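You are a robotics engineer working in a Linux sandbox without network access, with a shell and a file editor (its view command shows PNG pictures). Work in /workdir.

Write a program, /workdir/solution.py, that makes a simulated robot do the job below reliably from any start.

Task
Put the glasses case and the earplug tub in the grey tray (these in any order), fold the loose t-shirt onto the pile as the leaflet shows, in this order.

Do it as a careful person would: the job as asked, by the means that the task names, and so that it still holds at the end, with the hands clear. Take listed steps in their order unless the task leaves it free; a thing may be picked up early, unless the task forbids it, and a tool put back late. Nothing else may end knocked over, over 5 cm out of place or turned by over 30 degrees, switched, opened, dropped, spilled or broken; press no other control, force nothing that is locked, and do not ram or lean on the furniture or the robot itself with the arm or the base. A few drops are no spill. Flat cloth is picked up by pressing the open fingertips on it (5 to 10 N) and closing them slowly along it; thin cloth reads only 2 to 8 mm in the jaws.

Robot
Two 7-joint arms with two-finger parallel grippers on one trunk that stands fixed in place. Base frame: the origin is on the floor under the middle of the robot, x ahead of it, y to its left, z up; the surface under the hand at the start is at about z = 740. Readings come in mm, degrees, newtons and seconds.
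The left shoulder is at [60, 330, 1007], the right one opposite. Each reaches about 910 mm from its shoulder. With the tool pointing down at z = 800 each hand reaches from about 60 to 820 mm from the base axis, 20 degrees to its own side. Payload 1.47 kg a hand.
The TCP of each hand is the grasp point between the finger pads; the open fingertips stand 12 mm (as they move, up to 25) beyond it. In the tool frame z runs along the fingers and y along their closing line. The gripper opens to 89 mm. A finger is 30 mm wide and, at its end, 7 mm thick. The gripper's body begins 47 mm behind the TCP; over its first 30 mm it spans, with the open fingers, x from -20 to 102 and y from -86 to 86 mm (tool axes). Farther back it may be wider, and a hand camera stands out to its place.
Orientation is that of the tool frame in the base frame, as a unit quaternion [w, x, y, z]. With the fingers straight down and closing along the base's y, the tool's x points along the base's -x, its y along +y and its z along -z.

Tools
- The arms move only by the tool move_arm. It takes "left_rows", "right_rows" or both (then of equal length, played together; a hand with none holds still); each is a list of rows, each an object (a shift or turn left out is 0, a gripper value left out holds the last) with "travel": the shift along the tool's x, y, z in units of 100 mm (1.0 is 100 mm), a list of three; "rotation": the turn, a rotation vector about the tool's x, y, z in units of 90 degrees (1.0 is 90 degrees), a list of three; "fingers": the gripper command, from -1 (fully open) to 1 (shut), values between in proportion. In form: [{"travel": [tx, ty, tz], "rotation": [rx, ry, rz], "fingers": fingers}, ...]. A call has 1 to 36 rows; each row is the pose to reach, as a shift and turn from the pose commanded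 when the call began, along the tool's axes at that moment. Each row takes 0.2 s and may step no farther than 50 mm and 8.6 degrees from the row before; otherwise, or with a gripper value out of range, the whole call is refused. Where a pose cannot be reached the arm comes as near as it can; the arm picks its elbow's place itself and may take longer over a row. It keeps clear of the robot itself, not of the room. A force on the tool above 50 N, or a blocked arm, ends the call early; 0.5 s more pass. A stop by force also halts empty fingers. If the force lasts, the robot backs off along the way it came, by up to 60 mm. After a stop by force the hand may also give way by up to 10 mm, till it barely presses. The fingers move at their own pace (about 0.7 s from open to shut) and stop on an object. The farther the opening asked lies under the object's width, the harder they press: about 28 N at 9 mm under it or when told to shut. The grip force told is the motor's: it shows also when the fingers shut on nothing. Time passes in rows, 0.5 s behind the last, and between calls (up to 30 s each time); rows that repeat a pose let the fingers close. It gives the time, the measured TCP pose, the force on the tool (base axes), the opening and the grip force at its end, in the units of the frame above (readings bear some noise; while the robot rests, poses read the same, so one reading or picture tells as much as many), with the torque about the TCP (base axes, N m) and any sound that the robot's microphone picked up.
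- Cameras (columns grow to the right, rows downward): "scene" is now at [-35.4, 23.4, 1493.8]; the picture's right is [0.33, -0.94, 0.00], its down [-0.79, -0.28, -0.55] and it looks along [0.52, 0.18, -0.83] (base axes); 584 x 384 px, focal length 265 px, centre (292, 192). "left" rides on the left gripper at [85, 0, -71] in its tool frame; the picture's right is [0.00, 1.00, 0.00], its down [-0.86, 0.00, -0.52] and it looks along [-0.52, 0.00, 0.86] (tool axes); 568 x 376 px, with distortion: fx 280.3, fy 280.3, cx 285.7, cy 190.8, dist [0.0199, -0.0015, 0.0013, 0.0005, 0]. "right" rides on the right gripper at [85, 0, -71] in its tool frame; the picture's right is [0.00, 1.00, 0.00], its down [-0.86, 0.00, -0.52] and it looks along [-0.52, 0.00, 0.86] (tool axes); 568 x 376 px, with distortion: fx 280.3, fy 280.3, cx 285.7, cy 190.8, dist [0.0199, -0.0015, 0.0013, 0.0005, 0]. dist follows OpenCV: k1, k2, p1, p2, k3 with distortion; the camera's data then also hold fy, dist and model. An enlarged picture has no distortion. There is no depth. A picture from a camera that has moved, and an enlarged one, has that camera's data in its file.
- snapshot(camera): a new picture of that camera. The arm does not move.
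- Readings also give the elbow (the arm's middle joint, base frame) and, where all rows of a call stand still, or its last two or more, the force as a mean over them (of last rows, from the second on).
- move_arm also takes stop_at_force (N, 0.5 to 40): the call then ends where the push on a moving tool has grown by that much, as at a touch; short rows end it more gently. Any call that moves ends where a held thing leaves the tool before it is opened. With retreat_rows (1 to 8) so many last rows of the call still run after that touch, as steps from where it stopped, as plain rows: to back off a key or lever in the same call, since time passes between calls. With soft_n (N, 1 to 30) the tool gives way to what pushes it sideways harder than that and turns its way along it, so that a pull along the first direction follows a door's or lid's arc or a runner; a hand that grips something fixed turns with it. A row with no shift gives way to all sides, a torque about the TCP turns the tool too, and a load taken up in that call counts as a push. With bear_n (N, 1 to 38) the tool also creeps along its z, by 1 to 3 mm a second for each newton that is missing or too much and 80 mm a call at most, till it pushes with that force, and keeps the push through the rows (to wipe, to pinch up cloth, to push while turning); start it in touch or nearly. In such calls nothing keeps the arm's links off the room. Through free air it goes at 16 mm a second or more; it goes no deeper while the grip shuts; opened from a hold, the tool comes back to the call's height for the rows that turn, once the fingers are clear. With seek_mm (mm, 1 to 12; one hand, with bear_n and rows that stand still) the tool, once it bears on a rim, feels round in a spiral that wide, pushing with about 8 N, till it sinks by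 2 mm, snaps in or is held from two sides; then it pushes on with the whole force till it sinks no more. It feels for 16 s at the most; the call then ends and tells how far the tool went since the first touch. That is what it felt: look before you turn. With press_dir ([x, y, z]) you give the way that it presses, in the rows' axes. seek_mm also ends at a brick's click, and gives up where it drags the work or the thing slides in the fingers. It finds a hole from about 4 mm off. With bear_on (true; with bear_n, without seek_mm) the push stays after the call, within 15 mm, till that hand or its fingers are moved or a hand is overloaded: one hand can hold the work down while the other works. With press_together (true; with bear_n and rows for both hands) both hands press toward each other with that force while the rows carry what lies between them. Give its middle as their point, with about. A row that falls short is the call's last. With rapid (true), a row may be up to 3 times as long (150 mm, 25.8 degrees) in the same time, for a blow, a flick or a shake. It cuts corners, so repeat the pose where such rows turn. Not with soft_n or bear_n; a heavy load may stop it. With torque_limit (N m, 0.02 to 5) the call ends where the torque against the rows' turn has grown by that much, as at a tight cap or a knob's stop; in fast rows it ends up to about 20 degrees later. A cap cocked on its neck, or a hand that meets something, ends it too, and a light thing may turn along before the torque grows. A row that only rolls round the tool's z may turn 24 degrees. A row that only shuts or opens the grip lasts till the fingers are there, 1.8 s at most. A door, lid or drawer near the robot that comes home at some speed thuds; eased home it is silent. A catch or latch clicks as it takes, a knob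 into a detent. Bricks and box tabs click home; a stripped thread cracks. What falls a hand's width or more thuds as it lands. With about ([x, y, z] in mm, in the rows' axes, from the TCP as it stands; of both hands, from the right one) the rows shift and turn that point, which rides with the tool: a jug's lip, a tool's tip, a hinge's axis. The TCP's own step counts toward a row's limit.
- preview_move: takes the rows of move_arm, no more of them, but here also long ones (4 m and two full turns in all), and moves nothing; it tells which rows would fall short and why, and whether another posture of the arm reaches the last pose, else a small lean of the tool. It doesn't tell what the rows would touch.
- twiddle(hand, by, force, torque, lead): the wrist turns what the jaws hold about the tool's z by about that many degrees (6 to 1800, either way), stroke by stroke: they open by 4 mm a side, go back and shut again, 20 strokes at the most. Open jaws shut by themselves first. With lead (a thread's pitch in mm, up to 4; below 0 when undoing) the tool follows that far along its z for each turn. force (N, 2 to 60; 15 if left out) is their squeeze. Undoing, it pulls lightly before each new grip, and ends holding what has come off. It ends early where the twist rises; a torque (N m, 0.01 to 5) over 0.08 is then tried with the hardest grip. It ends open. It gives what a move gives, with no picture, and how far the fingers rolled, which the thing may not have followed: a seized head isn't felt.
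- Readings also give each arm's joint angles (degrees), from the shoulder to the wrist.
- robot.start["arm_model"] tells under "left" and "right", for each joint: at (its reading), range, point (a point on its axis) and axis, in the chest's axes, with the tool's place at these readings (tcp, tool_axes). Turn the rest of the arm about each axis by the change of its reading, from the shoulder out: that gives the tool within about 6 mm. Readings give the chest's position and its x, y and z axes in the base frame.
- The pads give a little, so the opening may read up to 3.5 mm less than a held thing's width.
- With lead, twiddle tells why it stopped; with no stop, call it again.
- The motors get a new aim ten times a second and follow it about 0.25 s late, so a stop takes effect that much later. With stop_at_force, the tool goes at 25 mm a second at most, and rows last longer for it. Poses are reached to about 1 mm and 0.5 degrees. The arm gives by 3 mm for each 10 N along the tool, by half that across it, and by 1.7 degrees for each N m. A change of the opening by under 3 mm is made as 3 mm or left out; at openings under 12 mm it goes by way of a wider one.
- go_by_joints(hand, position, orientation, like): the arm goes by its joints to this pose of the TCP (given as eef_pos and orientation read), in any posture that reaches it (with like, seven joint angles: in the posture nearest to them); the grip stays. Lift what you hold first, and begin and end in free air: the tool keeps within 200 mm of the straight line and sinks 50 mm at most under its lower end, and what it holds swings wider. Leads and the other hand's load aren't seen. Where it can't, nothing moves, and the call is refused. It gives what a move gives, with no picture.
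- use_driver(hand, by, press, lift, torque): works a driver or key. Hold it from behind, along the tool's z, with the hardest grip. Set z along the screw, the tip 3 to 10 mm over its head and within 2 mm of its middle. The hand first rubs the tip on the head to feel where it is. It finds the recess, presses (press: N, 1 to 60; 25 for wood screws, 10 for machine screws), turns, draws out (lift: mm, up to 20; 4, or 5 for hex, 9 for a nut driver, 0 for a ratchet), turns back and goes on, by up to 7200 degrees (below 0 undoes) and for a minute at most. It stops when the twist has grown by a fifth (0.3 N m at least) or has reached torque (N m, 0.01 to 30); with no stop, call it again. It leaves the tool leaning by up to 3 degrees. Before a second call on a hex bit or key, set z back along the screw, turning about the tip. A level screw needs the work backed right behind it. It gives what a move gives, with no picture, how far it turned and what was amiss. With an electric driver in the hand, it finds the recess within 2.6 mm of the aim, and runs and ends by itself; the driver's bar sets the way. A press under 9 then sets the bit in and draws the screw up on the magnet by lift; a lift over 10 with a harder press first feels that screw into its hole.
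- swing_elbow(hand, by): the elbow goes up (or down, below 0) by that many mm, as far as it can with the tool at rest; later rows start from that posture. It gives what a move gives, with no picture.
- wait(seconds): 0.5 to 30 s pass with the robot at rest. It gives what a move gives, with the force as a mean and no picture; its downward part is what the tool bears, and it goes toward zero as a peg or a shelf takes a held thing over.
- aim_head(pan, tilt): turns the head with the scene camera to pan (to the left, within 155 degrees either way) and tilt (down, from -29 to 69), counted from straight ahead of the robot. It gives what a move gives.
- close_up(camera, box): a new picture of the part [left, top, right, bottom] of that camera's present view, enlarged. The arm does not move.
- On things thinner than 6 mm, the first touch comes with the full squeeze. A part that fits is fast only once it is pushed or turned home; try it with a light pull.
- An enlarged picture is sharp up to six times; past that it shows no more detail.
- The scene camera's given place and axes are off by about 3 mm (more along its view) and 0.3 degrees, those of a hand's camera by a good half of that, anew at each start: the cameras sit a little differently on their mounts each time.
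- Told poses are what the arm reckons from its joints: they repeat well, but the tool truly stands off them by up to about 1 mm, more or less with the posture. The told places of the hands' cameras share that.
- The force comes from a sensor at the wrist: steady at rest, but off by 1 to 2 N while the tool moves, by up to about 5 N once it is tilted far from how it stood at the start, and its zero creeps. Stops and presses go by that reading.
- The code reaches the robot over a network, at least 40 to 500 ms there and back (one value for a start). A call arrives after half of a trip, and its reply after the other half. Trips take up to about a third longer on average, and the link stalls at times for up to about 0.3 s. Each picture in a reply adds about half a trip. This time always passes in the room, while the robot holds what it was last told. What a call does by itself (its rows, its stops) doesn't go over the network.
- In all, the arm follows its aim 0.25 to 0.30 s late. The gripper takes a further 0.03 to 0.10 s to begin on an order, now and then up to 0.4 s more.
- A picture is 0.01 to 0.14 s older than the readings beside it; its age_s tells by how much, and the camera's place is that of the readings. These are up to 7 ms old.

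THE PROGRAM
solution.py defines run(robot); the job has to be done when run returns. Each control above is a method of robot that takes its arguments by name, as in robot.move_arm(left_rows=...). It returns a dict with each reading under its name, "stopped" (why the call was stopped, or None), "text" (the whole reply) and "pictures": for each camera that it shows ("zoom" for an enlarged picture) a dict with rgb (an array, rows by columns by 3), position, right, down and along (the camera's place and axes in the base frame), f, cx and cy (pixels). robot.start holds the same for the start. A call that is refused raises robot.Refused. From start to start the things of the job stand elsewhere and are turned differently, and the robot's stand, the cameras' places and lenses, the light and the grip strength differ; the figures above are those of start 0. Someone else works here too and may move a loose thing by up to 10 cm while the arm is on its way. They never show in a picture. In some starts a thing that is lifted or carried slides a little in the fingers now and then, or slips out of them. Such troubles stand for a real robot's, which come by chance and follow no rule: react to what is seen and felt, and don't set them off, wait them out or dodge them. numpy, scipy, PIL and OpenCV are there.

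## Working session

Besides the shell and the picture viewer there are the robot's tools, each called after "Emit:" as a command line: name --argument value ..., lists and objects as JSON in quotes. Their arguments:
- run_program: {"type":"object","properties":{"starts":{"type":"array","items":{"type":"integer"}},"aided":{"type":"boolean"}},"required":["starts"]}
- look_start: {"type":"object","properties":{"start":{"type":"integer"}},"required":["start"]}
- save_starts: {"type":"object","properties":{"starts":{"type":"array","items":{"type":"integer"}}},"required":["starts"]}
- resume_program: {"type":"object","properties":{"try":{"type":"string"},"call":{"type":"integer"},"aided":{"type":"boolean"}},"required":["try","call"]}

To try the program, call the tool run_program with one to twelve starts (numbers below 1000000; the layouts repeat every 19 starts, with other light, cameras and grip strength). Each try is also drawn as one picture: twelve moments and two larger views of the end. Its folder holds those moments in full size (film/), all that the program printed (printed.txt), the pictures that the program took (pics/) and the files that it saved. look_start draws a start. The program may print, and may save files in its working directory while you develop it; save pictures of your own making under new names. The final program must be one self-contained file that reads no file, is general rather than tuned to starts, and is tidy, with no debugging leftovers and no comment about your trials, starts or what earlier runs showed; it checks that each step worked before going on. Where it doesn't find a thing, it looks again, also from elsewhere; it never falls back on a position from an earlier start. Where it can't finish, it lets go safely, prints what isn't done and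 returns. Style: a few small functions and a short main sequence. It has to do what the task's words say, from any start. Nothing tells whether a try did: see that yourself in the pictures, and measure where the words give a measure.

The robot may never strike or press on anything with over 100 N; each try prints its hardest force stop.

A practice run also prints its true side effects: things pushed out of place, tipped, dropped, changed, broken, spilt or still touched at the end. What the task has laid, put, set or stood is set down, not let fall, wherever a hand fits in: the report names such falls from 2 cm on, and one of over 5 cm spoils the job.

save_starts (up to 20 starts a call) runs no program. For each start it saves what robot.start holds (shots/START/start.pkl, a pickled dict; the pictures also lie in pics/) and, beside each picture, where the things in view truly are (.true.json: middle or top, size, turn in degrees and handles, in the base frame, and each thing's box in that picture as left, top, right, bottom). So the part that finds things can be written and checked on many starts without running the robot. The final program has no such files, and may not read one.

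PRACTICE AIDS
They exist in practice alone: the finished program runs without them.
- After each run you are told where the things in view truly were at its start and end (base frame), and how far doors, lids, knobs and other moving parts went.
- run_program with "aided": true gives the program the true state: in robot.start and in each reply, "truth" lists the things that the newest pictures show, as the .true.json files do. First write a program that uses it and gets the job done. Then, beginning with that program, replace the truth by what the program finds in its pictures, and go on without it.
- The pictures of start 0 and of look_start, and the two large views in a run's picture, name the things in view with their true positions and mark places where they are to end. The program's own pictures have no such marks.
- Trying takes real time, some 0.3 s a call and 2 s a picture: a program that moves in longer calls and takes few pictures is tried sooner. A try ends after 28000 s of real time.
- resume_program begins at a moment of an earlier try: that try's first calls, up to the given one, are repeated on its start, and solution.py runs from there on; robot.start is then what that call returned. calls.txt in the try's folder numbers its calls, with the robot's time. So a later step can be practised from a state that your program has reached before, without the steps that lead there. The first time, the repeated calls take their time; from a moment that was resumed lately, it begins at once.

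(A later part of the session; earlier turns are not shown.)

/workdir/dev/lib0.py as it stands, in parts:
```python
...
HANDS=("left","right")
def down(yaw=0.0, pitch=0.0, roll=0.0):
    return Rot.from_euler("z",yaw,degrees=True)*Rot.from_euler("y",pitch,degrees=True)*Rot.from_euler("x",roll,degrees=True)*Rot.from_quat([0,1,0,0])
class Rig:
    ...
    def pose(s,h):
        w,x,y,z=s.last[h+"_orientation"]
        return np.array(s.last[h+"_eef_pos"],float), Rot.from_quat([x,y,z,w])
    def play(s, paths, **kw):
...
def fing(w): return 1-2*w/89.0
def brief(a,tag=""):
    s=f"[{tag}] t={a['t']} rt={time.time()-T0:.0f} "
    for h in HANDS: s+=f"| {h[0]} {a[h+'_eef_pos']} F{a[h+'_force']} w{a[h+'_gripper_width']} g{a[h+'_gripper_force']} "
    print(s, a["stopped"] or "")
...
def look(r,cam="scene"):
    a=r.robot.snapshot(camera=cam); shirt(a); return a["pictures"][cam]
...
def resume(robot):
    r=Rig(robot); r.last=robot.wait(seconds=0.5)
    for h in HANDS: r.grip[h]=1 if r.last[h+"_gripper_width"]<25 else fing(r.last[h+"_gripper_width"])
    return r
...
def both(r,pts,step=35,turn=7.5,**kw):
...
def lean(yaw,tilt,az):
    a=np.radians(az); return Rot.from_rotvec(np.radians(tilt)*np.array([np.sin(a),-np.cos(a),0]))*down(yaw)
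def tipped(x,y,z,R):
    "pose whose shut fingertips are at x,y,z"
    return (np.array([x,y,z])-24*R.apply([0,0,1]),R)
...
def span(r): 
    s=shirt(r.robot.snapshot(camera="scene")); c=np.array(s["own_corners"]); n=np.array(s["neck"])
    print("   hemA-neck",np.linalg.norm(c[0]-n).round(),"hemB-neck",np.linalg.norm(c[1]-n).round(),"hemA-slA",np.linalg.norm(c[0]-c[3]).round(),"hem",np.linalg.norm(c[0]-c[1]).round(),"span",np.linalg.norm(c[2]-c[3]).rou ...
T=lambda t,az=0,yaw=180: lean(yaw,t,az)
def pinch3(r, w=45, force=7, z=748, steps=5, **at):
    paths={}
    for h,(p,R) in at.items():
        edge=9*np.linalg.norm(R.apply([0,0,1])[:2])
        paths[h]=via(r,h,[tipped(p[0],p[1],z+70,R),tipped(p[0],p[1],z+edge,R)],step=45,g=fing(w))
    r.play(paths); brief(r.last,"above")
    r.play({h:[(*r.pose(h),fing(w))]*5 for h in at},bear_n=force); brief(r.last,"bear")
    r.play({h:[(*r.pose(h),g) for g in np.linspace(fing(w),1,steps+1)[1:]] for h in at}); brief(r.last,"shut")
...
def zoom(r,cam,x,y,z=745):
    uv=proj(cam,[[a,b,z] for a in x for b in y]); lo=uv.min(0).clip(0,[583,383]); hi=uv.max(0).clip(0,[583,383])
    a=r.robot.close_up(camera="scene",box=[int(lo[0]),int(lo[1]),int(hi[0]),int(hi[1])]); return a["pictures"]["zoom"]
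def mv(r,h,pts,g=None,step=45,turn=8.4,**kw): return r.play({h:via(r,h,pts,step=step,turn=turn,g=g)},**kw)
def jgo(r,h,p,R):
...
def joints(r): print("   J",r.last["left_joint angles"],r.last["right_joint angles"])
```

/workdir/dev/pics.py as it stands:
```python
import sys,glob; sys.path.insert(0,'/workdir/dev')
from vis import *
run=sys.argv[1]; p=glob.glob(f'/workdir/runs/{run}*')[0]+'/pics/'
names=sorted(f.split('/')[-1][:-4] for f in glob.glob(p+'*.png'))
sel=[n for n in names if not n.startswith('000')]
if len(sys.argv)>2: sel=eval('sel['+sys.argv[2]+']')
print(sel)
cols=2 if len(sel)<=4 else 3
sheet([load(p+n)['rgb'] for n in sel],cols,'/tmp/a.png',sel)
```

Emit:
run_program --starts '[1,2,3]'

```text
start 1: the program ran to its end; ended at 49 s after 18 calls; force stops 0; side effects: none; picture: runs/016_start1/film.png
truly, at the start (base frame, mm): glasses case middle [328.0, -250.0, 799.0], turned -78.0 degrees; grey tray inside top [668.0, -230.0, 744.0], turned -90.0 degrees; earplug tub middle [438.0, -230.0, 796.0], turned -90.0 degrees; orange work t-shirt middle [458.0, 262.0, 761.0], its own corners (two of the hem, then the upper outer ends) [[353.0, 258.0, 761.0], [410.0, 234.0, 759.0], [355.0, 250.0, 741.0], [274.0, 413.0, 741.0]], the middle of its top edge [493.0, 407.0, 741.0], 25% lying open; folded work t-shirt middle [402.0, -264.0, 769.0], turned -89.0 degrees; folded work t-shirt middle [419.0, -259.0, 749.0], turned -91.0 degrees; grey tray middle [668.0, -230.0, 755.0], turned -90.0 degrees
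truly, at the end (base frame, mm): glasses case middle [328.0, -250.0, 799.0], turned -78.0 degrees; grey tray inside top [668.0, -230.0, 744.0], turned -90.0 degrees; earplug tub middle [438.0, -230.0, 796.0], turned -90.0 degrees; orange work t-shirt middle [458.0, 262.0, 761.0], its own corners (two of the hem, then the upper outer ends) [[353.0, 258.0, 761.0], [410.0, 234.0, 759.0], [355.0, 250.0, 741.0], [274.0, 413.0, 741.0]], the middle of its top edge [493.0, 407.0, 741.0], 25% lying open; grey tray middle [668.0, -230.0, 755.0], turned -90.0 degrees; folded work t-shirt middle [402.0, -264.0, 769.0], turned -89.0 degrees; folded work t-shirt middle [419.0, -259.0, 749.0], turned -91.0 degrees; t-shirt leaflet middle [847.0, -266.0, 873.0], turned -90.0 degrees
wall 8197.75961303711
  jgo right [ 10.   4.   0.  93.   0.  80. -20.] [13.0, -3.0, -2.8, 123.2, 0.1, 59.9, -19.6] 6.8
jg 6.8 [500.1, -250.3, 950.1] [13.0, -3.0, -2.8, 123.2, 0.1, 59.9, -19.6] [97.0, -323.9, 1302.0]
mv 9.5 [699.4, -148.9, 902.3] [16.0, 43.0, -0.2, 65.7, -0.2, 71.1, -14.3] [289.0, -264.1, 1185.0]
mv 12.2 [501.3, -250.6, 948.3] [11.7, -2.9, -1.6, 123.4, 0.1, 59.4, -20.2] [97.0, -324.0, 1301.9]
mv 13.9 [299.1, -249.1, 949.7] [14.0, -45.3, 4.2, 156.8, 3.0, 68.3, -14.1] [-107.2, -368.1, 1250.1]
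mv 16.4 [499.4, -250.2, 950.5] [10.0, -3.1, 0.3, 123.3, -0.1, 60.0, -19.6] [96.1, -322.9, 1301.9]
mv 19.1 [701.2, -150.7, 901.3] [14.2, 43.6, 2.3, 64.8, -1.8, 71.5, -13.5] [291.9, -269.1, 1183.2]
sw 20.1 [701.1, -150.6, 901.2] [14.2, 43.6, 2.3, 64.8, -1.8, 71.5, -13.5] [291.9, -269.1, 1183.2]
mv 23.7 [300.5, 80.5, 899.2] [34.0, 6.1, 26.2, 122.2, -3.5, 52.1, -27.5] [111.8, -266.9, 1293.1]
mv 26.4 [350.6, -249.9, 1050.2] [19.3, -35.2, -3.0, 134.6, -1.6, 80.4, -72.7] [-57.8, -374.0, 1277.0]
mv 29.7 [598.8, 0.3, 899.7] [27.7, 35.5, 5.3, 78.6, -3.4, 66.3, -56.9] [246.1, -227.0, 1215.1]
sw 30.7 [598.8, 0.3, 899.5] [27.7, 35.6, 5.3, 78.5, -3.4, 66.3, -56.9] [246.1, -227.0, 1215.1]
mv 34.0 [349.6, -248.4, 1048.8] [20.3, -35.4, -3.4, 135.0, -2.0, 80.2, -72.1] [-58.0, -377.1, 1276.1]
sw 35.0 [349.7, -248.3, 1048.8] [20.3, -35.4, -3.4, 135.0, -1.9, 80.1, -72.1] [-58.0, -377.1, 1276.1]
mv 38.2 [599.1, -0.7, 899.9] [28.1, 35.3, 4.6, 78.8, -2.9, 66.1, -56.8] [244.9, -226.0, 1215.9]
  jgo right [ 31.  42.   0.  47.   0.  80. -59.] [10.3, 39.4, 30.6, 77.5, -20.4, 68.8, -47.3] 40.4
jg 40.4 [600.5, 0.2, 900.1] [10.3, 39.4, 30.6, 77.5, -20.4, 68.8, -47.3] [272.0, -263.9, 1205.0]
mv 44.8 [299.6, -651.2, 996.5] [-43.2, -14.3, -9.3, 126.8, -2.3, 67.6, -51.3] [37.9, -321.0, 1303.9]
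mv 48.9 [600.9, -0.0, 900.4] [9.7, 39.6, 31.5, 77.3, -21.1, 69.0, -47.1] [274.1, -266.0, 1204.0]
wall 8231.740156650543

start 2: the program ran to its end; ended at 55 s after 18 calls; force stops 0; side effects: none; picture: runs/016_start2/film.png
truly, at the start (base frame, mm): glasses case middle [478.0, -200.0, 799.0], turned -78.0 degrees; grey tray inside top [818.0, -180.0, 744.0], turned -90.0 degrees; earplug tub middle [588.0, -180.0, 796.0], turned -90.0 degrees; orange work t-shirt middle [664.0, 274.0, 761.0], its own corners (two of the hem, then the upper outer ends) [[560.0, 276.0, 761.0], [615.0, 249.0, 759.0], [561.0, 267.0, 741.0], [489.0, 434.0, 741.0]], the middle of its top edge [707.0, 418.0, 741.0], 25% lying open; folded work t-shirt middle [552.0, -214.0, 769.0], turned -89.0 degrees; folded work t-shirt middle [569.0, -209.0, 749.0], turned -91.0 degrees
truly, at the end (base frame, mm): glasses case middle [478.0, -200.0, 799.0], turned -78.0 degrees; grey tray inside top [818.0, -180.0, 744.0], turned -90.0 degrees; earplug tub middle [588.0, -180.0, 796.0], turned -90.0 degrees; orange work t-shirt middle [664.0, 274.0, 761.0], its own corners (two of the hem, then the upper outer ends) [[560.0, 276.0, 761.0], [615.0, 249.0, 759.0], [561.0, 267.0, 741.0], [489.0, 434.0, 741.0]], the middle of its top edge [707.0, 418.0, 741.0], 25% lying open; folded work t-shirt middle [552.0, -214.0, 769.0], turned -89.0 degrees; folded work t-shirt middle [569.0, -209.0, 749.0], turned -91.0 degrees; grey tray middle [818.0, -180.0, 755.0], turned -90.0 degrees
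wall 8197.760253667831
  jgo right [ 10.   4.   0.  93.   0.  80. -20.] [16.8, -3.1, -6.5, 123.3, -0.4, 59.8, -19.2] 6.6
jg 6.6 [500.6, -250.7, 950.3] [16.8, -3.1, -6.5, 123.3, -0.4, 59.8, -19.2] [96.0, -325.0, 1302.0]
mv 9.5 [699.5, -148.2, 900.9] [14.3, 43.5, 2.5, 65.2, -1.8, 71.4, -13.7] [292.0, -267.9, 1184.0]
mv 12.5 [499.7, -249.2, 948.9] [9.0, -3.2, 1.4, 123.7, 0.1, 59.5, -19.6] [95.1, -322.9, 1302.0]
mv 14.4 [299.9, -249.3, 949.6] [13.0, -45.4, 4.9, 156.9, 3.6, 68.1, -14.9] [-109.0, -363.9, 1249.9]
mv 17.4 [498.7, -251.6, 948.7] [8.8, -3.1, 1.2, 123.5, 0.2, 60.0, -20.0] [96.1, -322.9, 1302.0]
mv 20.4 [700.8, -151.2, 901.3] [13.7, 43.7, 3.2, 64.7, -2.2, 71.8, -13.2] [293.0, -270.1, 1183.0]
sw 21.7 [700.8, -151.1, 901.3] [13.7, 43.7, 3.2, 64.7, -2.2, 71.8, -13.2] [293.0, -270.1, 1183.0]
mv 25.6 [300.8, 80.0, 896.1] [33.4, 6.6, 26.9, 122.0, -4.1, 52.3, -27.4] [114.0, -265.9, 1293.0]
mv 29.2 [349.1, -250.0, 1050.6] [20.6, -35.4, -3.6, 134.6, -2.4, 80.7, -72.0] [-58.0, -378.0, 1276.1]
mv 31.9 [600.2, 1.9, 900.2] [28.5, 35.8, 4.3, 78.0, -2.7, 66.4, -57.0] [246.0, -225.2, 1214.0]
sw 33.2 [599.6, 1.1, 900.1] [28.4, 35.5, 4.3, 78.5, -2.7, 66.0, -57.0] [245.2, -225.2, 1215.0]
mv 36.7 [351.5, -249.9, 1050.6] [20.4, -34.9, -3.7, 134.3, -2.1, 80.5, -72.4] [-56.0, -376.9, 1277.0]
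sw 37.9 [351.5, -249.9, 1050.7] [20.4, -34.9, -3.7, 134.3, -2.1, 80.5, -72.4] [-56.0, -376.9, 1277.0]
mv 41.5 [599.2, 0.1, 899.9] [28.3, 35.3, 4.4, 78.9, -2.7, 65.8, -57.0] [245.0, -226.1, 1215.9]
  jgo right [ 31.  42.   0.  47.   0.  80. -59.] [10.3, 39.1, 30.4, 78.0, -20.0, 68.4, -47.4] 44.0
jg 44.0 [599.7, -0.0, 899.8] [10.3, 39.1, 30.4, 78.0, -20.0, 68.4, -47.4] [271.9, -265.1, 1206.1]
mv 49.1 [302.6, -650.4, 1000.0] [-42.6, -14.3, -9.5, 126.2, -2.1, 68.0, -51.2] [37.9, -321.2, 1303.8]
mv 54.3 [600.6, -0.6, 896.1] [10.1, 39.6, 30.8, 77.9, -20.9, 68.4, -47.1] [273.1, -265.0, 1204.2]
wall 8230.590827703476

start 3: the program ran to its end; ended at 46 s after 18 calls; force stops 0; side effects: none; picture: runs/016_start3/film.png
truly, at the start (base frame, mm): glasses case middle [378.0, -250.0, 799.0], turned -78.0 degrees; grey tray inside top [718.0, -230.0, 744.0], turned -90.0 degrees; earplug tub middle [488.0, -230.0, 796.0], turned -90.0 degrees; orange work t-shirt middle [500.0, 237.0, 761.0], its own corners (two of the hem, then the upper outer ends) [[409.0, 288.0, 761.0], [445.0, 238.0, 759.0], [406.0, 280.0, 741.0], [422.0, 461.0, 741.0]], the middle of its top edge [606.0, 343.0, 741.0], 25% lying open; folded work t-shirt middle [452.0, -264.0, 769.0], turned -89.0 degrees; folded work t-shirt middle [469.0, -259.0, 749.0], turned -91.0 degrees; grey tray middle [718.0, -230.0, 755.0], turned -90.0 degrees
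truly, at the end (base frame, mm): glasses case middle [378.0, -250.0, 799.0], turned -78.0 degrees; grey tray inside top [718.0, -230.0, 744.0], turned -90.0 degrees; earplug tub middle [488.0, -230.0, 796.0], turned -90.0 degrees; orange work t-shirt middle [500.0, 237.0, 761.0], its own corners (two of the hem, then the upper outer ends) [[409.0, 288.0, 761.0], [445.0, 238.0, 759.0], [406.0, 280.0, 741.0], [422.0, 461.0, 741.0]], the middle of its top edge [606.0, 343.0, 741.0], 25% lying open; grey tray middle [718.0, -230.0, 755.0], turned -90.0 degrees; folded work t-shirt middle [452.0, -264.0, 769.0], turned -89.0 degrees; folded work t-shirt middle [469.0, -259.0, 749.0], turned -91.0 degrees; t-shirt leaflet middle [899.0, -300.0, 873.0], turned -90.0 degrees
wall 8201.498566389084
  jgo right [ 10.   4.   0.  93.   0.  80. -20.] [13.8, -3.1, -3.4, 123.5, -0.2, 59.6, -19.5] 6.1
jg 6.1 [500.2, -250.0, 949.4] [13.8, -3.1, -3.4, 123.5, -0.2, 59.6, -19.5] [96.2, -323.9, 1302.0]
mv 7.9 [700.1, -150.0, 901.2] [14.4, 43.5, 2.2, 65.1, -1.7, 71.5, -13.6] [292.2, -268.0, 1183.1]
mv 9.9 [499.0, -249.6, 949.3] [9.3, -3.3, 1.1, 123.7, 0.1, 59.6, -19.3] [95.1, -323.0, 1302.9]
mv 11.6 [299.9, -250.3, 949.3] [13.2, -45.3, 4.5, 156.9, 3.4, 68.1, -14.9] [-108.0, -364.9, 1249.9]
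mv 13.4 [500.5, -249.3, 949.3] [9.2, -2.8, 1.1, 123.1, 0.2, 60.0, -19.7] [98.1, -323.1, 1302.0]
mv 16.0 [700.0, -149.9, 902.3] [13.9, 43.3, 3.0, 65.3, -2.1, 71.4, -13.2] [291.1, -269.8, 1184.0]
sw 17.0 [699.9, -150.0, 902.1] [13.9, 43.3, 3.0, 65.3, -2.1, 71.4, -13.2] [291.9, -270.0, 1184.0]
mv 20.6 [301.3, 80.0, 899.5] [33.3, 6.4, 26.8, 121.8, -3.3, 52.7, -28.1] [113.0, -267.0, 1293.0]
mv 23.8 [348.1, -249.8, 1049.5] [21.0, -35.8, -4.0, 135.2, -2.4, 80.4, -71.9] [-58.9, -380.0, 1274.9]
mv 27.0 [600.7, -0.7, 901.8] [28.6, 35.2, 3.9, 78.8, -2.7, 65.9, -57.2] [243.9, -225.9, 1216.0]
sw 27.9 [600.6, -0.7, 901.7] [28.6, 35.2, 3.9, 78.8, -2.7, 65.9, -57.2] [243.9, -225.9, 1216.0]
mv 30.4 [349.4, -248.7, 1050.5] [20.5, -35.4, -3.7, 134.7, -1.9, 80.5, -71.8] [-58.2, -378.0, 1275.9]
sw 31.3 [349.4, -248.5, 1050.8] [20.5, -35.2, -3.6, 134.4, -2.0, 80.7, -71.8] [-57.0, -376.9, 1276.8]
mv 33.9 [598.8, 0.1, 897.9] [28.4, 35.6, 4.4, 78.7, -2.9, 66.1, -57.0] [245.9, -225.1, 1214.9]
  jgo right [ 31.  42.   0.  47.   0.  80. -59.] [10.5, 39.2, 30.3, 77.8, -20.2, 68.6, -47.5] 36.0
jg 36.0 [599.8, 0.3, 899.7] [10.5, 39.2, 30.3, 77.8, -20.2, 68.6, -47.5] [271.9, -264.2, 1206.2]
mv 40.8 [300.1, -649.9, 997.4] [-42.5, -14.4, -9.6, 126.7, -2.6, 67.8, -50.9] [37.0, -321.0, 1304.0]
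mv 45.6 [600.3, -1.4, 902.9] [9.1, 38.7, 31.8, 78.6, -20.9, 68.0, -47.0] [271.2, -268.1, 1208.1]
wall 8230.028646707535
```

```bash
cd /workdir; ls runs; for d in runs/016* runs/017* runs/018*; do echo $d; grep -v "^left_\|^right_\|^chest\|^head" $d/printed.txt; done
```

```text
002_start0
003_start0
004_start0
005_start0
006_start0
007_start0
008_start0
009_start0
010_start0
011_start0
012_start0
013_start0
014_start0
015_start0
016_start1
016_start2
016_start3
runs/016_start1
wall 8197.75961303711
  jgo right [ 10.   4.   0.  93.   0.  80. -20.] [13.0, -3.0, -2.8, 123.2, 0.1, 59.9, -19.6] 6.8
jg 6.8 [500.1, -250.3, 950.1] [13.0, -3.0, -2.8, 123.2, 0.1, 59.9, -19.6] [97.0, -323.9, 1302.0]
mv 9.5 [699.4, -148.9, 902.3] [16.0, 43.0, -0.2, 65.7, -0.2, 71.1, -14.3] [289.0, -264.1, 1185.0]
mv 12.2 [501.3, -250.6, 948.3] [11.7, -2.9, -1.6, 123.4, 0.1, 59.4, -20.2] [97.0, -324.0, 1301.9]
mv 13.9 [299.1, -249.1, 949.7] [14.0, -45.3, 4.2, 156.8, 3.0, 68.3, -14.1] [-107.2, -368.1, 1250.1]
mv 16.4 [499.4, -250.2, 950.5] [10.0, -3.1, 0.3, 123.3, -0.1, 60.0, -19.6] [96.1, -322.9, 1301.9]
mv 19.1 [701.2, -150.7, 901.3] [14.2, 43.6, 2.3, 64.8, -1.8, 71.5, -13.5] [291.9, -269.1, 1183.2]
sw 20.1 [701.1, -150.6, 901.2] [14.2, 43.6, 2.3, 64.8, -1.8, 71.5, -13.5] [291.9, -269.1, 1183.2]
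mv 23.7 [300.5, 80.5, 899.2] [34.0, 6.1, 26.2, 122.2, -3.5, 52.1, -27.5] [111.8, -266.9, 1293.1]
mv 26.4 [350.6, -249.9, 1050.2] [19.3, -35.2, -3.0, 134.6, -1.6, 80.4, -72.7] [-57.8, -374.0, 1277.0]
mv 29.7 [598.8, 0.3, 899.7] [27.7, 35.5, 5.3, 78.6, -3.4, 66.3, -56.9] [246.1, -227.0, 1215.1]
sw 30.7 [598.8, 0.3, 899.5] [27.7, 35.6, 5.3, 78.5, -3.4, 66.3, -56.9] [246.1, -227.0, 1215.1]
mv 34.0 [349.6, -248.4, 1048.8] [20.3, -35.4, -3.4, 135.0, -2.0, 80.2, -72.1] [-58.0, -377.1, 1276.1]
sw 35.0 [349.7, -248.3, 1048.8] [20.3, -35.4, -3.4, 135.0, -1.9, 80.1, -72.1] [-58.0, -377.1, 1276.1]
mv 38.2 [599.1, -0.7, 899.9] [28.1, 35.3, 4.6, 78.8, -2.9, 66.1, -56.8] [244.9, -226.0, 1215.9]
  jgo right [ 31.  42.   0.  47.   0.  80. -59.] [10.3, 39.4, 30.6, 77.5, -20.4, 68.8, -47.3] 40.4
jg 40.4 [600.5, 0.2, 900.1] [10.3, 39.4, 30.6, 77.5, -20.4, 68.8, -47.3] [272.0, -263.9, 1205.0]
mv 44.8 [299.6, -651.2, 996.5] [-43.2, -14.3, -9.3, 126.8, -2.3, 67.6, -51.3] [37.9, -321.0, 1303.9]
mv 48.9 [600.9, -0.0, 900.4] [9.7, 39.6, 31.5, 77.3, -21.1, 69.0, -47.1] [274.1, -266.0, 1204.0]
wall 8231.740156650543
runs/016_start2
wall 8197.760253667831
  jgo right [ 10.   4.   0.  93.   0.  80. -20.] [16.8, -3.1, -6.5, 123.3, -0.4, 59.8, -19.2] 6.6
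jg 6.6 [500.6, -250.7, 950.3] [16.8, -3.1, -6.5, 123.3, -0.4, 59.8, -19.2] [96.0, -325.0, 1302.0]
mv 9.5 [699.5, -148.2, 900.9] [14.3, 43.5, 2.5, 65.2, -1.8, 71.4, -13.7] [292.0, -267.9, 1184.0]
mv 12.5 [499.7, -249.2, 948.9] [9.0, -3.2, 1.4, 123.7, 0.1, 59.5, -19.6] [95.1, -322.9, 1302.0]
mv 14.4 [299.9, -249.3, 949.6] [13.0, -45.4, 4.9, 156.9, 3.6, 68.1, -14.9] [-109.0, -363.9, 1249.9]
mv 17.4 [498.7, -251.6, 948.7] [8.8, -3.1, 1.2, 123.5, 0.2, 60.0, -20.0] [96.1, -322.9, 1302.0]
mv 20.4 [700.8, -151.2, 901.3] [13.7, 43.7, 3.2, 64.7, -2.2, 71.8, -13.2] [293.0, -270.1, 1183.0]
sw 21.7 [700.8, -151.1, 901.3] [13.7, 43.7, 3.2, 64.7, -2.2, 71.8, -13.2] [293.0, -270.1, 1183.0]
mv 25.6 [300.8, 80.0, 896.1] [33.4, 6.6, 26.9, 122.0, -4.1, 52.3, -27.4] [114.0, -265.9, 1293.0]
mv 29.2 [349.1, -250.0, 1050.6] [20.6, -35.4, -3.6, 134.6, -2.4, 80.7, -72.0] [-58.0, -378.0, 1276.1]
mv 31.9 [600.2, 1.9, 900.2] [28.5, 35.8, 4.3, 78.0, -2.7, 66.4, -57.0] [246.0, -225.2, 1214.0]
sw 33.2 [599.6, 1.1, 900.1] [28.4, 35.5, 4.3, 78.5, -2.7, 66.0, -57.0] [245.2, -225.2, 1215.0]
mv 36.7 [351.5, -249.9, 1050.6] [20.4, -34.9, -3.7, 134.3, -2.1, 80.5, -72.4] [-56.0, -376.9, 1277.0]
sw 37.9 [351.5, -249.9, 1050.7] [20.4, -34.9, -3.7, 134.3, -2.1, 80.5, -72.4] [-56.0, -376.9, 1277.0]
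mv 41.5 [599.2, 0.1, 899.9] [28.3, 35.3, 4.4, 78.9, -2.7, 65.8, -57.0] [245.0, -226.1, 1215.9]
  jgo right [ 31.  42.   0.  47.   0.  80. -59.] [10.3, 39.1, 30.4, 78.0, -20.0, 68.4, -47.4] 44.0
jg 44.0 [599.7, -0.0, 899.8] [10.3, 39.1, 30.4, 78.0, -20.0, 68.4, -47.4] [271.9, -265.1, 1206.1]
mv 49.1 [302.6, -650.4, 1000.0] [-42.6, -14.3, -9.5, 126.2, -2.1, 68.0, -51.2] [37.9, -321.2, 1303.8]
mv 54.3 [600.6, -0.6, 896.1] [10.1, 39.6, 30.8, 77.9, -20.9, 68.4, -47.1] [273.1, -265.0, 1204.2]
wall 8230.590827703476
runs/016_start3
wall 8201.498566389084
  jgo right [ 10.   4.   0.  93.   0.  80. -20.] [13.8, -3.1, -3.4, 123.5, -0.2, 59.6, -19.5] 6.1
jg 6.1 [500.2, -250.0, 949.4] [13.8, -3.1, -3.4, 123.5, -0.2, 59.6, -19.5] [96.2, -323.9, 1302.0]
mv 7.9 [700.1, -150.0, 901.2] [14.4, 43.5, 2.2, 65.1, -1.7, 71.5, -13.6] [292.2, -268.0, 1183.1]
mv 9.9 [499.0, -249.6, 949.3] [9.3, -3.3, 1.1, 123.7, 0.1, 59.6, -19.3] [95.1, -323.0, 1302.9]
mv 11.6 [299.9, -250.3, 949.3] [13.2, -45.3, 4.5, 156.9, 3.4, 68.1, -14.9] [-108.0, -364.9, 1249.9]
mv 13.4 [500.5, -249.3, 949.3] [9.2, -2.8, 1.1, 123.1, 0.2, 60.0, -19.7] [98.1, -323.1, 1302.0]
mv 16.0 [700.0, -149.9, 902.3] [13.9, 43.3, 3.0, 65.3, -2.1, 71.4, -13.2] [291.1, -269.8, 1184.0]
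sw 17.0 [699.9, -150.0, 902.1] [13.9, 43.3, 3.0, 65.3, -2.1, 71.4, -13.2] [291.9, -270.0, 1184.0]
mv 20.6 [301.3, 80.0, 899.5] [33.3, 6.4, 26.8, 121.8, -3.3, 52.7, -28.1] [113.0, -267.0, 1293.0]
mv 23.8 [348.1, -249.8, 1049.5] [21.0, -35.8, -4.0, 135.2, -2.4, 80.4, -71.9] [-58.9, -380.0, 1274.9]
mv 27.0 [600.7, -0.7, 901.8] [28.6, 35.2, 3.9, 78.8, -2.7, 65.9, -57.2] [243.9, -225.9, 1216.0]
sw 27.9 [600.6, -0.7, 901.7] [28.6, 35.2, 3.9, 78.8, -2.7, 65.9, -57.2] [243.9, -225.9, 1216.0]
mv 30.4 [349.4, -248.7, 1050.5] [20.5, -35.4, -3.7, 134.7, -1.9, 80.5, -71.8] [-58.2, -378.0, 1275.9]
sw 31.3 [349.4, -248.5, 1050.8] [20.5, -35.2, -3.6, 134.4, -2.0, 80.7, -71.8] [-57.0, -376.9, 1276.8]
mv 33.9 [598.8, 0.1, 897.9] [28.4, 35.6, 4.4, 78.7, -2.9, 66.1, -57.0] [245.9, -225.1, 1214.9]
  jgo right [ 31.  42.   0.  47.   0.  80. -59.] [10.5, 39.2, 30.3, 77.8, -20.2, 68.6, -47.5] 36.0
jg 36.0 [599.8, 0.3, 899.7] [10.5, 39.2, 30.3, 77.8, -20.2, 68.6, -47.5] [271.9, -264.2, 1206.2]
mv 40.8 [300.1, -649.9, 997.4] [-42.5, -14.4, -9.6, 126.7, -2.6, 67.8, -50.9] [37.0, -321.0, 1304.0]
mv 45.6 [600.3, -1.4, 902.9] [9.1, 38.7, 31.8, 78.6, -20.9, 68.0, -47.0] [271.2, -268.1, 1208.1]
wall 8230.028646707535
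runs/017*
runs/018*grep: runs/017*/printed.txt: No such file or directory
grep: runs/018*/printed.txt: No such file or directory
```

```bash
cd /workdir; cat dev/lib0.py > solution.py; cat >> solution.py <<'E'
def run(robot):
    r=resume(robot); h="right"; r.grip[h]=fing(41); S=lean(-90,5,0)
    mv(r,h,[([480,-150,930],S)]); 
    r.last=robot.swing_elbow(hand=h,by=300); joints(r)
    r.last=robot.swing_elbow(hand="left",by=300); joints(r)
    try: jgo(r,h,[550,-100,930],S)
    except Exception as e: print(e)
    mv(r,h,[([718,0,860],S),([718,0,785],S)]);  mv(r,h,[([718,0,760],S)],stop_at_force=4); brief(r.last,"down")
    r.play({h:[(*r.pose(h),fing(64))]}); brief(r.last,"open")
    mv(r,h,[([700,0,880],S)]); joints(r)
    mv(r,h,[([300,80,900],down(-180))]); joints(r)
    jgo(r,"left",[510,80,900],down(180))
    look(r,"left"); look(r,"right")
    pinch3(r,z=750,w=50,steps=5,left=([508,92],down(180)),right=([305,90],down(-180))); joints(r)
    look(r,"left"); look(r,"right"); look(r)
E
```

```text
(no output)
```

Emit:
resume_program --try "014_start0" --call 96

```text
start 0: the program ran to its end; ended at 195 s after 19 calls; force stops 0; side effects: work tee is still touched; picture: runs/017_start0/film.png
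truly, at the start (base frame, mm): glasses case middle [378.0, -100.0, 799.0], turned -78.0 degrees; grey tray inside top [718.0, -80.0, 744.0], turned -90.0 degrees; earplug tub middle [488.0, -80.0, 796.0], turned -90.0 degrees; orange work t-shirt middle [486.0, 316.0, 761.0], its own corners (two of the hem, then the upper outer ends) [[383.0, 340.0, 761.0], [433.0, 302.0, 759.0], [383.0, 331.0, 741.0], [348.0, 510.0, 741.0]], the middle of its top edge [558.0, 447.0, 741.0], 25% lying open; folded work t-shirt middle [452.0, -114.0, 769.0], turned -89.0 degrees; folded work t-shirt middle [469.0, -109.0, 749.0], turned -91.0 degrees
truly, at the end (base frame, mm): glasses case middle [720.0, -120.0, 764.0], turned -90.0 degrees; grey tray inside top [718.0, -80.0, 744.0], turned -90.0 degrees; earplug tub middle [717.0, 1.0, 761.0], turned 0.0 degrees; orange work t-shirt middle [375.0, 417.0, 749.0], its own corners (two of the hem, then the upper outer ends) [[488.0, 89.0, 757.0], [356.0, 88.0, 759.0], [420.0, 573.0, 745.0], [346.0, 573.0, 778.0]], the middle of its top edge [379.0, 729.0, 742.0], 50% lying open; folded work t-shirt middle [469.0, -109.0, 749.0], turned -91.0 degrees; folded work t-shirt middle [452.0, -114.0, 769.0], turned -89.0 degrees; grey tray middle [718.0, -80.0, 755.0], turned -90.0 degrees
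   J [60.9, -50.6, -83.3, 69.8, -53.5, 107.6, -21.1] [103.6, -13.4, -76.6, 127.1, -19.1, 53.3, -51.9]
   J [72.7, -23.5, -128.8, 73.1, -18.0, 91.6, -39.0] [103.8, -13.4, -76.7, 127.0, -19.1, 53.4, -51.9]
  jgo right [ 26.  20.   0.  74.   0.  80. -64.] [20.0, 12.6, 6.3, 108.7, -4.5, 54.5, -61.2] 172.4
   NOTE ["stopped in row 1 (right hand): the force on the tool changed by as much as was asked; the commanded pose now lies on the row's line, as far along as the tool got"]
STOPPED stopped in row 1 (right hand): the force on the tool changed by as much as was asked; the commanded pose now lies on the row's line, as far along as the tool got
[down] t=177.1 rt=25 | l [249.9, 851.1, 1099.2] F[0.0, -0.3, 0.5] w35.5 g0.1 | r [717.2, 0.6, 774.0] F[-0.3, -0.1, -0.1] w49.6 g21.8  stopped in row 1 (right hand): the force on the tool changed by as much as was asked; the commanded pose now lies on the row's line, as far along as the tool got
[open] t=179.0 rt=27 | l [249.9, 851.1, 1099.2] F[0.0, -0.3, 0.6] w35.5 g0.1 | r [717.4, 0.7, 772.8] F[-0.1, 0.2, -0.2] w64.0 g0.0  
   J [72.6, -23.5, -128.6, 73.1, -18.0, 91.6, -39.0] [25.4, 56.5, 6.0, 47.5, -7.9, 71.7, -59.1]
   J [72.6, -23.5, -128.6, 73.1, -18.1, 91.6, -39.0] [53.7, 5.0, 6.0, 122.2, -0.8, 52.6, 60.4]
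  jgo left [29. 18.  0. 76.  0. 80. 29.] [32.1, 12.5, -3.2, 112.9, 0.7, 54.7, 28.6] 186.7
[above] t=188.9 rt=40 | l [509.1, 91.5, 775.1] F[0.3, -0.4, 0.2] w50.6 g0.1 | r [304.9, 90.1, 774.6] F[-0.1, 0.3, 0.1] w49.9 g0.0  
[bear] t=190.6 rt=50 | l [509.1, 91.2, 766.0] F[-1.1, 0.5, 6.0] w50.9 g1.3 | r [305.0, 91.7, 766.6] F[-0.8, 0.7, 5.5] w50.9 g1.5  
[shut] t=194.1 rt=76 | l [510.5, 91.6, 768.7] F[-0.3, 0.7, 8.9] w6.7 g17.6 | r [306.0, 93.8, 768.9] F[-0.1, 0.9, 9.1] w3.8 g28.1  
   J [30.7, 25.2, -2.8, 119.6, 1.9, 35.0, 26.6] [56.1, 22.2, 3.7, 124.5, -2.1, 32.9, 61.3]
```

```bash
cd /workdir; tail -2 runs/017_start0/calls.txt; python3 dev/pics.py 017 "-5:"; cat dev/lib0.py > solution.py; cat >> solution.py <<'E'
def run(robot):
    r=resume(robot); brief(r.last)
    L=lambda y,z,t,az: tipped(510,y,z,T(t,az,180)); Rr=lambda y,z,t,az: tipped(306,y,z,T(t,az,-180))
    both(r,[[L(80,800,0,0),Rr(80,800,0,0)],[L(-230,850,20,-70),Rr(-230,850,10,-90)]],step=35); brief(r.last)
    span(r)
    both(r,[[L(-150,960,10,-70),Rr(-150,960,0,-90)],[L(-20,1030,0,0),Rr(-20,1030,0,0)],[L(120,1020,10,90),Rr(120,1020,10,90)],[L(270,930,20,90),Rr(270,930,20,90)],[L(375,790,25,90),Rr(375,790,25,90)]],step=35); brief(r.last); joints(r)
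    span(r); look(r,"left"); look(r,"right")
E
```

```text
114 194.6 s snapshot
115 194.8 s snapshot
['143_left', '144_right', '149_left', '150_right', '151_scene']
```

View /tmp/a.png

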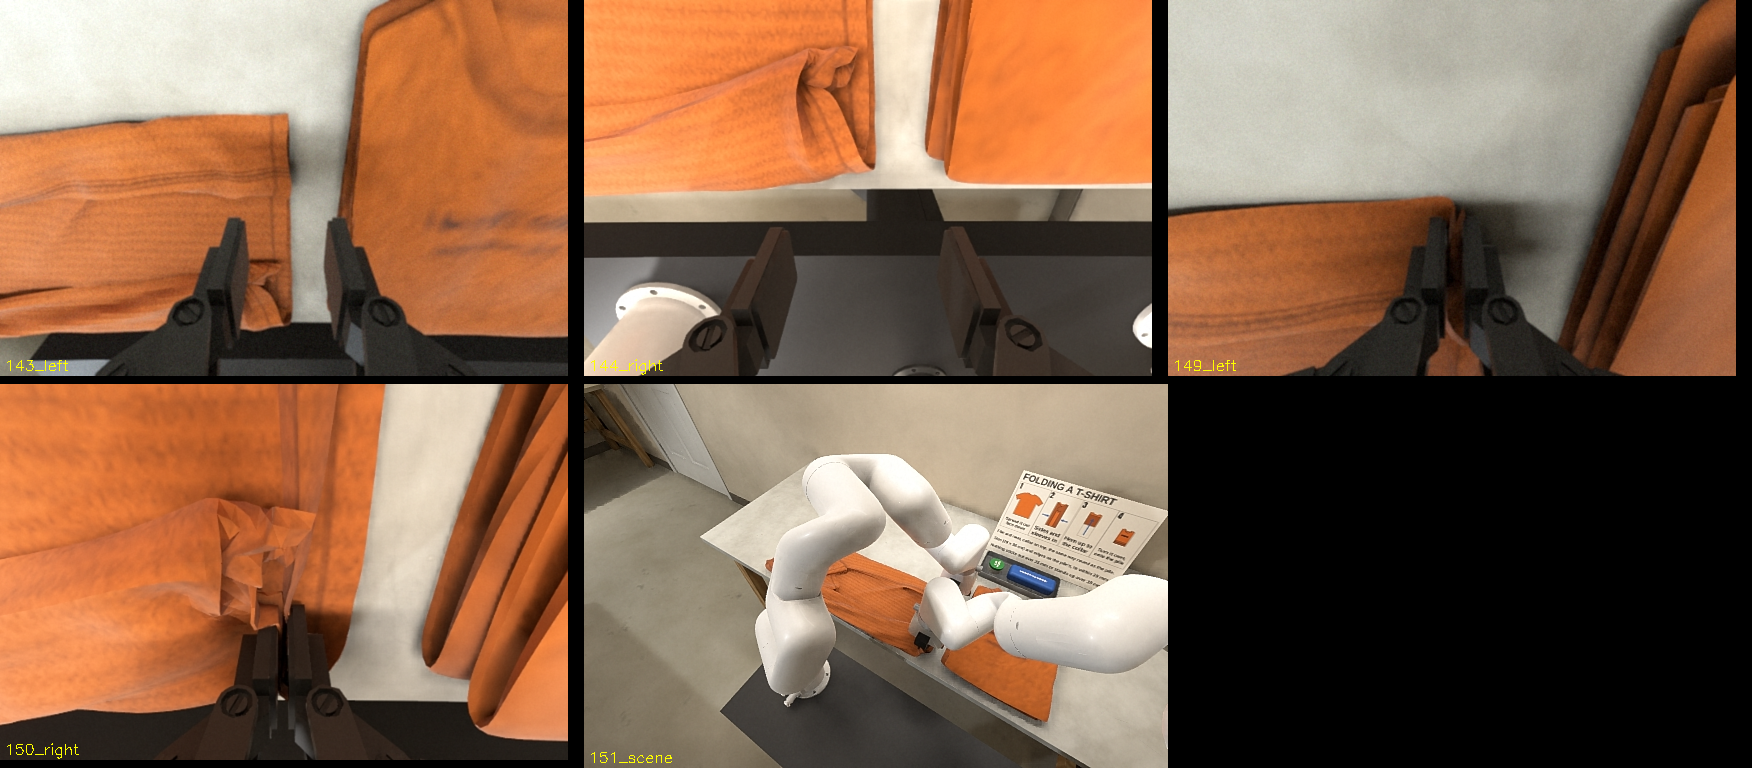

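Emit:
resume_program --try "017_start0" --call 115 --aided true

```text
start 0: the program ran to its end; ended at 206 s after 7 calls; force stops 0; side effects: work tee is still touched; picture: runs/018_start0/film.png
truly, at the start (base frame, mm): glasses case middle [378.0, -100.0, 799.0], turned -78.0 degrees; grey tray inside top [718.0, -80.0, 744.0], turned -90.0 degrees; earplug tub middle [488.0, -80.0, 796.0], turned -90.0 degrees; orange work t-shirt middle [486.0, 316.0, 761.0], its own corners (two of the hem, then the upper outer ends) [[383.0, 340.0, 761.0], [433.0, 302.0, 759.0], [383.0, 331.0, 741.0], [348.0, 510.0, 741.0]], the middle of its top edge [558.0, 447.0, 741.0], 25% lying open; folded work t-shirt middle [452.0, -114.0, 769.0], turned -89.0 degrees; folded work t-shirt middle [469.0, -109.0, 749.0], turned -91.0 degrees
truly, at the end (base frame, mm): earplug tub middle [717.0, 1.0, 761.0], turned 0.0 degrees; orange work t-shirt middle [384.0, 227.0, 756.0], its own corners (two of the hem, then the upper outer ends) [[488.0, 367.0, 801.0], [369.0, 379.0, 752.0], [432.0, 232.0, 745.0], [352.0, 245.0, 767.0]], the middle of its top edge [394.0, 388.0, 742.0], 24% lying open
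[] t=196.1 rt=99 | l [510.7, 91.5, 768.6] F[-0.4, 0.9, 9.0] w6.7 g18.5 | r [306.0, 93.7, 769.1] F[0.1, 1.3, 8.7] w3.8 g28.1  
[] t=199.1 rt=121 | l [506.3, -221.3, 868.3] F[0.0, -0.1, -0.1] w4.8 g27.5 | r [306.0, -228.4, 870.7] F[0.1, 0.7, -0.2] w3.8 g27.7  
   shirt {'top_z': 868.0, 'own_corners': [[484.0, -228.0, 856.0], [359.0, -226.0, 856.0], [432.0, 229.0, 745.0], [358.0, 232.0, 778.0]], 'lies_open': 0.48, 'neck': [394.0, 387.0, 742.0]}
   hemA-neck 632.0 hemB-neck 624.0 hemA-slA 483.0 hem 125.0 span 81.0
[] t=204.7 rt=163 | l [510.2, 363.5, 811.5] F[0.3, 0.0, -0.6] w4.8 g28.0 | r [304.7, 365.7, 810.8] F[-0.1, 0.2, -1.1] w3.8 g27.5  
   J [19.0, 13.8, -14.5, 130.0, -31.7, 43.4, 29.1] [63.2, 49.1, 8.1, 80.0, 7.0, 28.3, 61.8]
   shirt {'top_z': 811.0, 'own_corners': [[488.0, 367.0, 801.0], [369.0, 379.0, 752.0], [432.0, 232.0, 745.0], [352.0, 245.0, 767.0]], 'lies_open': 0.24, 'neck': [394.0, 388.0, 742.0]}
   hemA-neck 113.0 hemB-neck 28.0 hemA-slA 186.0 hem 129.0 span 84.0
   shirt {'top_z': 811.0, 'own_corners': [[488.0, 368.0, 801.0], [369.0, 379.0, 752.0], [432.0, 232.0, 745.0], [352.0, 245.0, 767.0]], 'lies_open': 0.24, 'neck': [394.0, 388.0, 742.0]}
   shirt {'top_z': 811.0, 'own_corners': [[488.0, 368.0, 801.0], [369.0, 379.0, 752.0], [432.0, 232.0, 745.0], [352.0, 245.0, 767.0]], 'lies_open': 0.24, 'neck': [394.0, 388.0, 742.0]}
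```

```bash
cd /workdir; tail -2 runs/018_start0/calls.txt; python3 dev/pics.py 018 "-4:"
```

```text
121 205.2 s snapshot
122 205.7 s snapshot
['155_scene', '157_scene', '158_left', '159_right']
```

View /tmp/a.png

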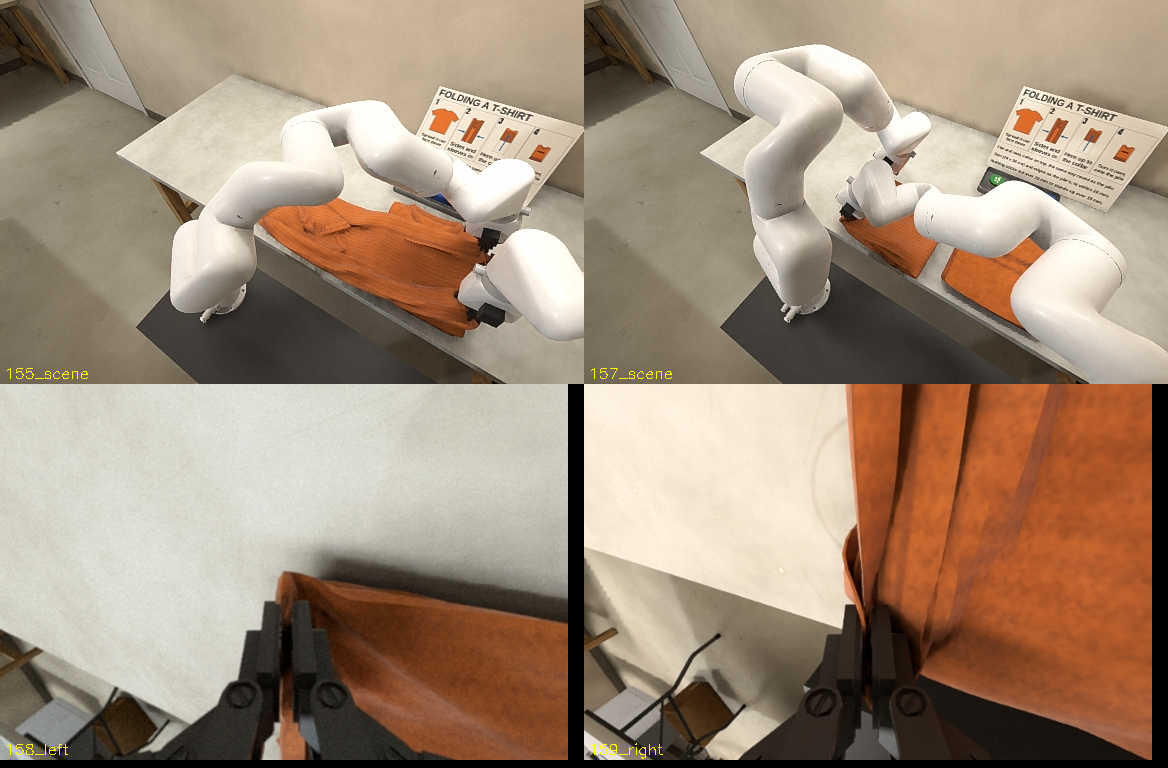

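```bash
cd /workdir; cat dev/lib0.py > solution.py; cat >> solution.py <<'E'
def run(robot):
    r=resume(robot); brief(r.last)
    L=lambda y,z,t,az: tipped(510,y,z,T(t,az,180)); Rr=lambda y,z,t,az: tipped(306,y,z,T(t,az,-180))
    both(r,[[L(385,770,35,90),Rr(385,770,35,90)]],step=35); brief(r.last)
    r.play({h:[(*r.pose(h),fing(30))] for h in HANDS}); brief(r.last)
    both(r,[[L(375,800,30,90),Rr(375,800,30,90)],[L(340,880,20,90),Rr(340,880,20,90)],[([350,650,1050],down(200)),([350,-250,1050],down(-150))]],step=48); brief(r.last)
    cam=look(r); zoom(r,cam,(220,600),(0,450))
    mv(r,"left",[([330,430,960],T(30,-90,90))]); look(r,"left")
    mv(r,"right",[([300,-50,900],T(30,90,-90))]); look(r,"right")
E
```

```text
(no output)
```

Emit:
resume_program --try "018_start0" --call 122 --aided true

```text
start 0: the program ran to its end; ended at 220 s after 10 calls; force stops 0; side effects: none; picture: runs/019_start0/film.png
truly, at the start (base frame, mm): glasses case middle [378.0, -100.0, 799.0], turned -78.0 degrees; grey tray inside top [718.0, -80.0, 744.0], turned -90.0 degrees; earplug tub middle [488.0, -80.0, 796.0], turned -90.0 degrees; orange work t-shirt middle [486.0, 316.0, 761.0], its own corners (two of the hem, then the upper outer ends) [[383.0, 340.0, 761.0], [433.0, 302.0, 759.0], [383.0, 331.0, 741.0], [348.0, 510.0, 741.0]], the middle of its top edge [558.0, 447.0, 741.0], 25% lying open; folded work t-shirt middle [452.0, -114.0, 769.0], turned -89.0 degrees; folded work t-shirt middle [469.0, -109.0, 749.0], turned -91.0 degrees
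truly, at the end (base frame, mm): glasses case middle [720.0, -120.0, 764.0], turned -90.0 degrees; grey tray inside top [718.0, -80.0, 744.0], turned -90.0 degrees; earplug tub middle [717.0, 1.0, 761.0], turned 0.0 degrees; orange work t-shirt middle [384.0, 234.0, 754.0], its own corners (two of the hem, then the upper outer ends) [[489.0, 445.0, 743.0], [372.0, 382.0, 748.0], [433.0, 235.0, 745.0], [353.0, 247.0, 768.0]], the middle of its top edge [393.0, 390.0, 742.0], 26% lying open; folded work t-shirt middle [452.0, -114.0, 769.0], turned -89.0 degrees; folded work t-shirt middle [469.0, -109.0, 749.0], turned -91.0 degrees; grey tray middle [718.0, -80.0, 755.0], turned -90.0 degrees
[] t=207.0 rt=104 | l [509.7, 364.3, 811.6] F[0.1, 0.0, -0.5] w4.8 g27.7 | r [304.3, 364.3, 810.0] F[-0.2, 0.1, -1.5] w3.8 g27.8  
[] t=208.1 rt=114 | l [510.6, 371.7, 789.9] F[-0.5, 0.4, -0.3] w4.8 g28.3 | r [305.9, 371.7, 790.6] F[-0.6, -0.3, -1.7] w3.8 g27.4  
[] t=209.2 rt=124 | l [510.6, 371.4, 790.0] F[0.2, 0.6, -0.4] w29.4 g0.1 | r [305.9, 372.2, 789.7] F[-0.1, 0.4, -1.3] w30.1 g0.0  
[] t=213.2 rt=138 | l [351.4, 650.6, 1049.9] F[0.5, 0.0, 0.2] w29.4 g0.1 | r [349.0, -249.9, 1050.9] F[0.1, 0.3, -0.4] w30.1 g0.1  
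   shirt {'top_z': 784.0, 'own_corners': [[489.0, 445.0, 743.0], [372.0, 382.0, 748.0], [433.0, 235.0, 745.0], [353.0, 247.0, 768.0]], 'lies_open': 0.26, 'neck': [393.0, 390.0, 742.0]}
   shirt {'top_z': 784.0, 'own_corners': [[489.0, 445.0, 743.0], [372.0, 382.0, 748.0], [433.0, 235.0, 745.0], [353.0, 247.0, 768.0]], 'lies_open': 0.26, 'neck': [393.0, 390.0, 742.0]}
   shirt {'top_z': 784.0, 'own_corners': [[489.0, 445.0, 743.0], [372.0, 382.0, 748.0], [433.0, 235.0, 745.0], [353.0, 247.0, 768.0]], 'lies_open': 0.26, 'neck': [393.0, 390.0, 742.0]}
```

```bash
cd /workdir; tail -7 runs/019_start0/calls.txt; python3 dev/pics.py 019 "-4:"
```

```text
126 213.2 s move_arm
127 213.5 s snapshot
128 213.8 s close_up
129 217.4 s move_arm
130 217.6 s snapshot
131 220.1 s move_arm
132 220.3 s snapshot
['167_scene', '168_zoom', '170_left', '172_right']
```

View /tmp/a.png

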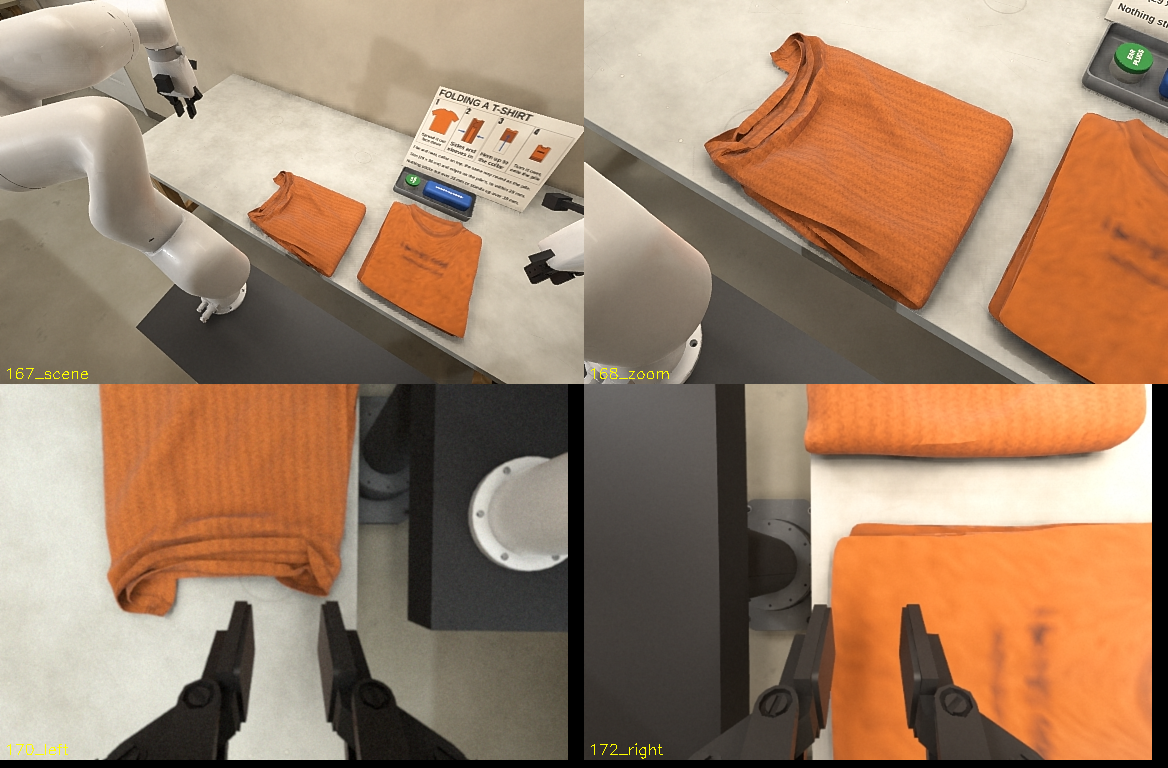

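```bash
cd /workdir; python3 - <<'E'
from PIL import Image
a=Image.open('runs/019_start0/pics/168_zoom.png').crop((90,10,330,220)).resize((960,840),Image.LANCZOS)
b=Image.open('runs/019_start0/pics/170_left.png').crop((90,100,370,260)).resize((840,480),Image.LANCZOS)
s=Image.new('RGB',(1800,840)); s.paste(a,(0,0)); s.paste(b,(960,0)); s.save('/tmp/a.png')
E
```

```text
(no output)
```

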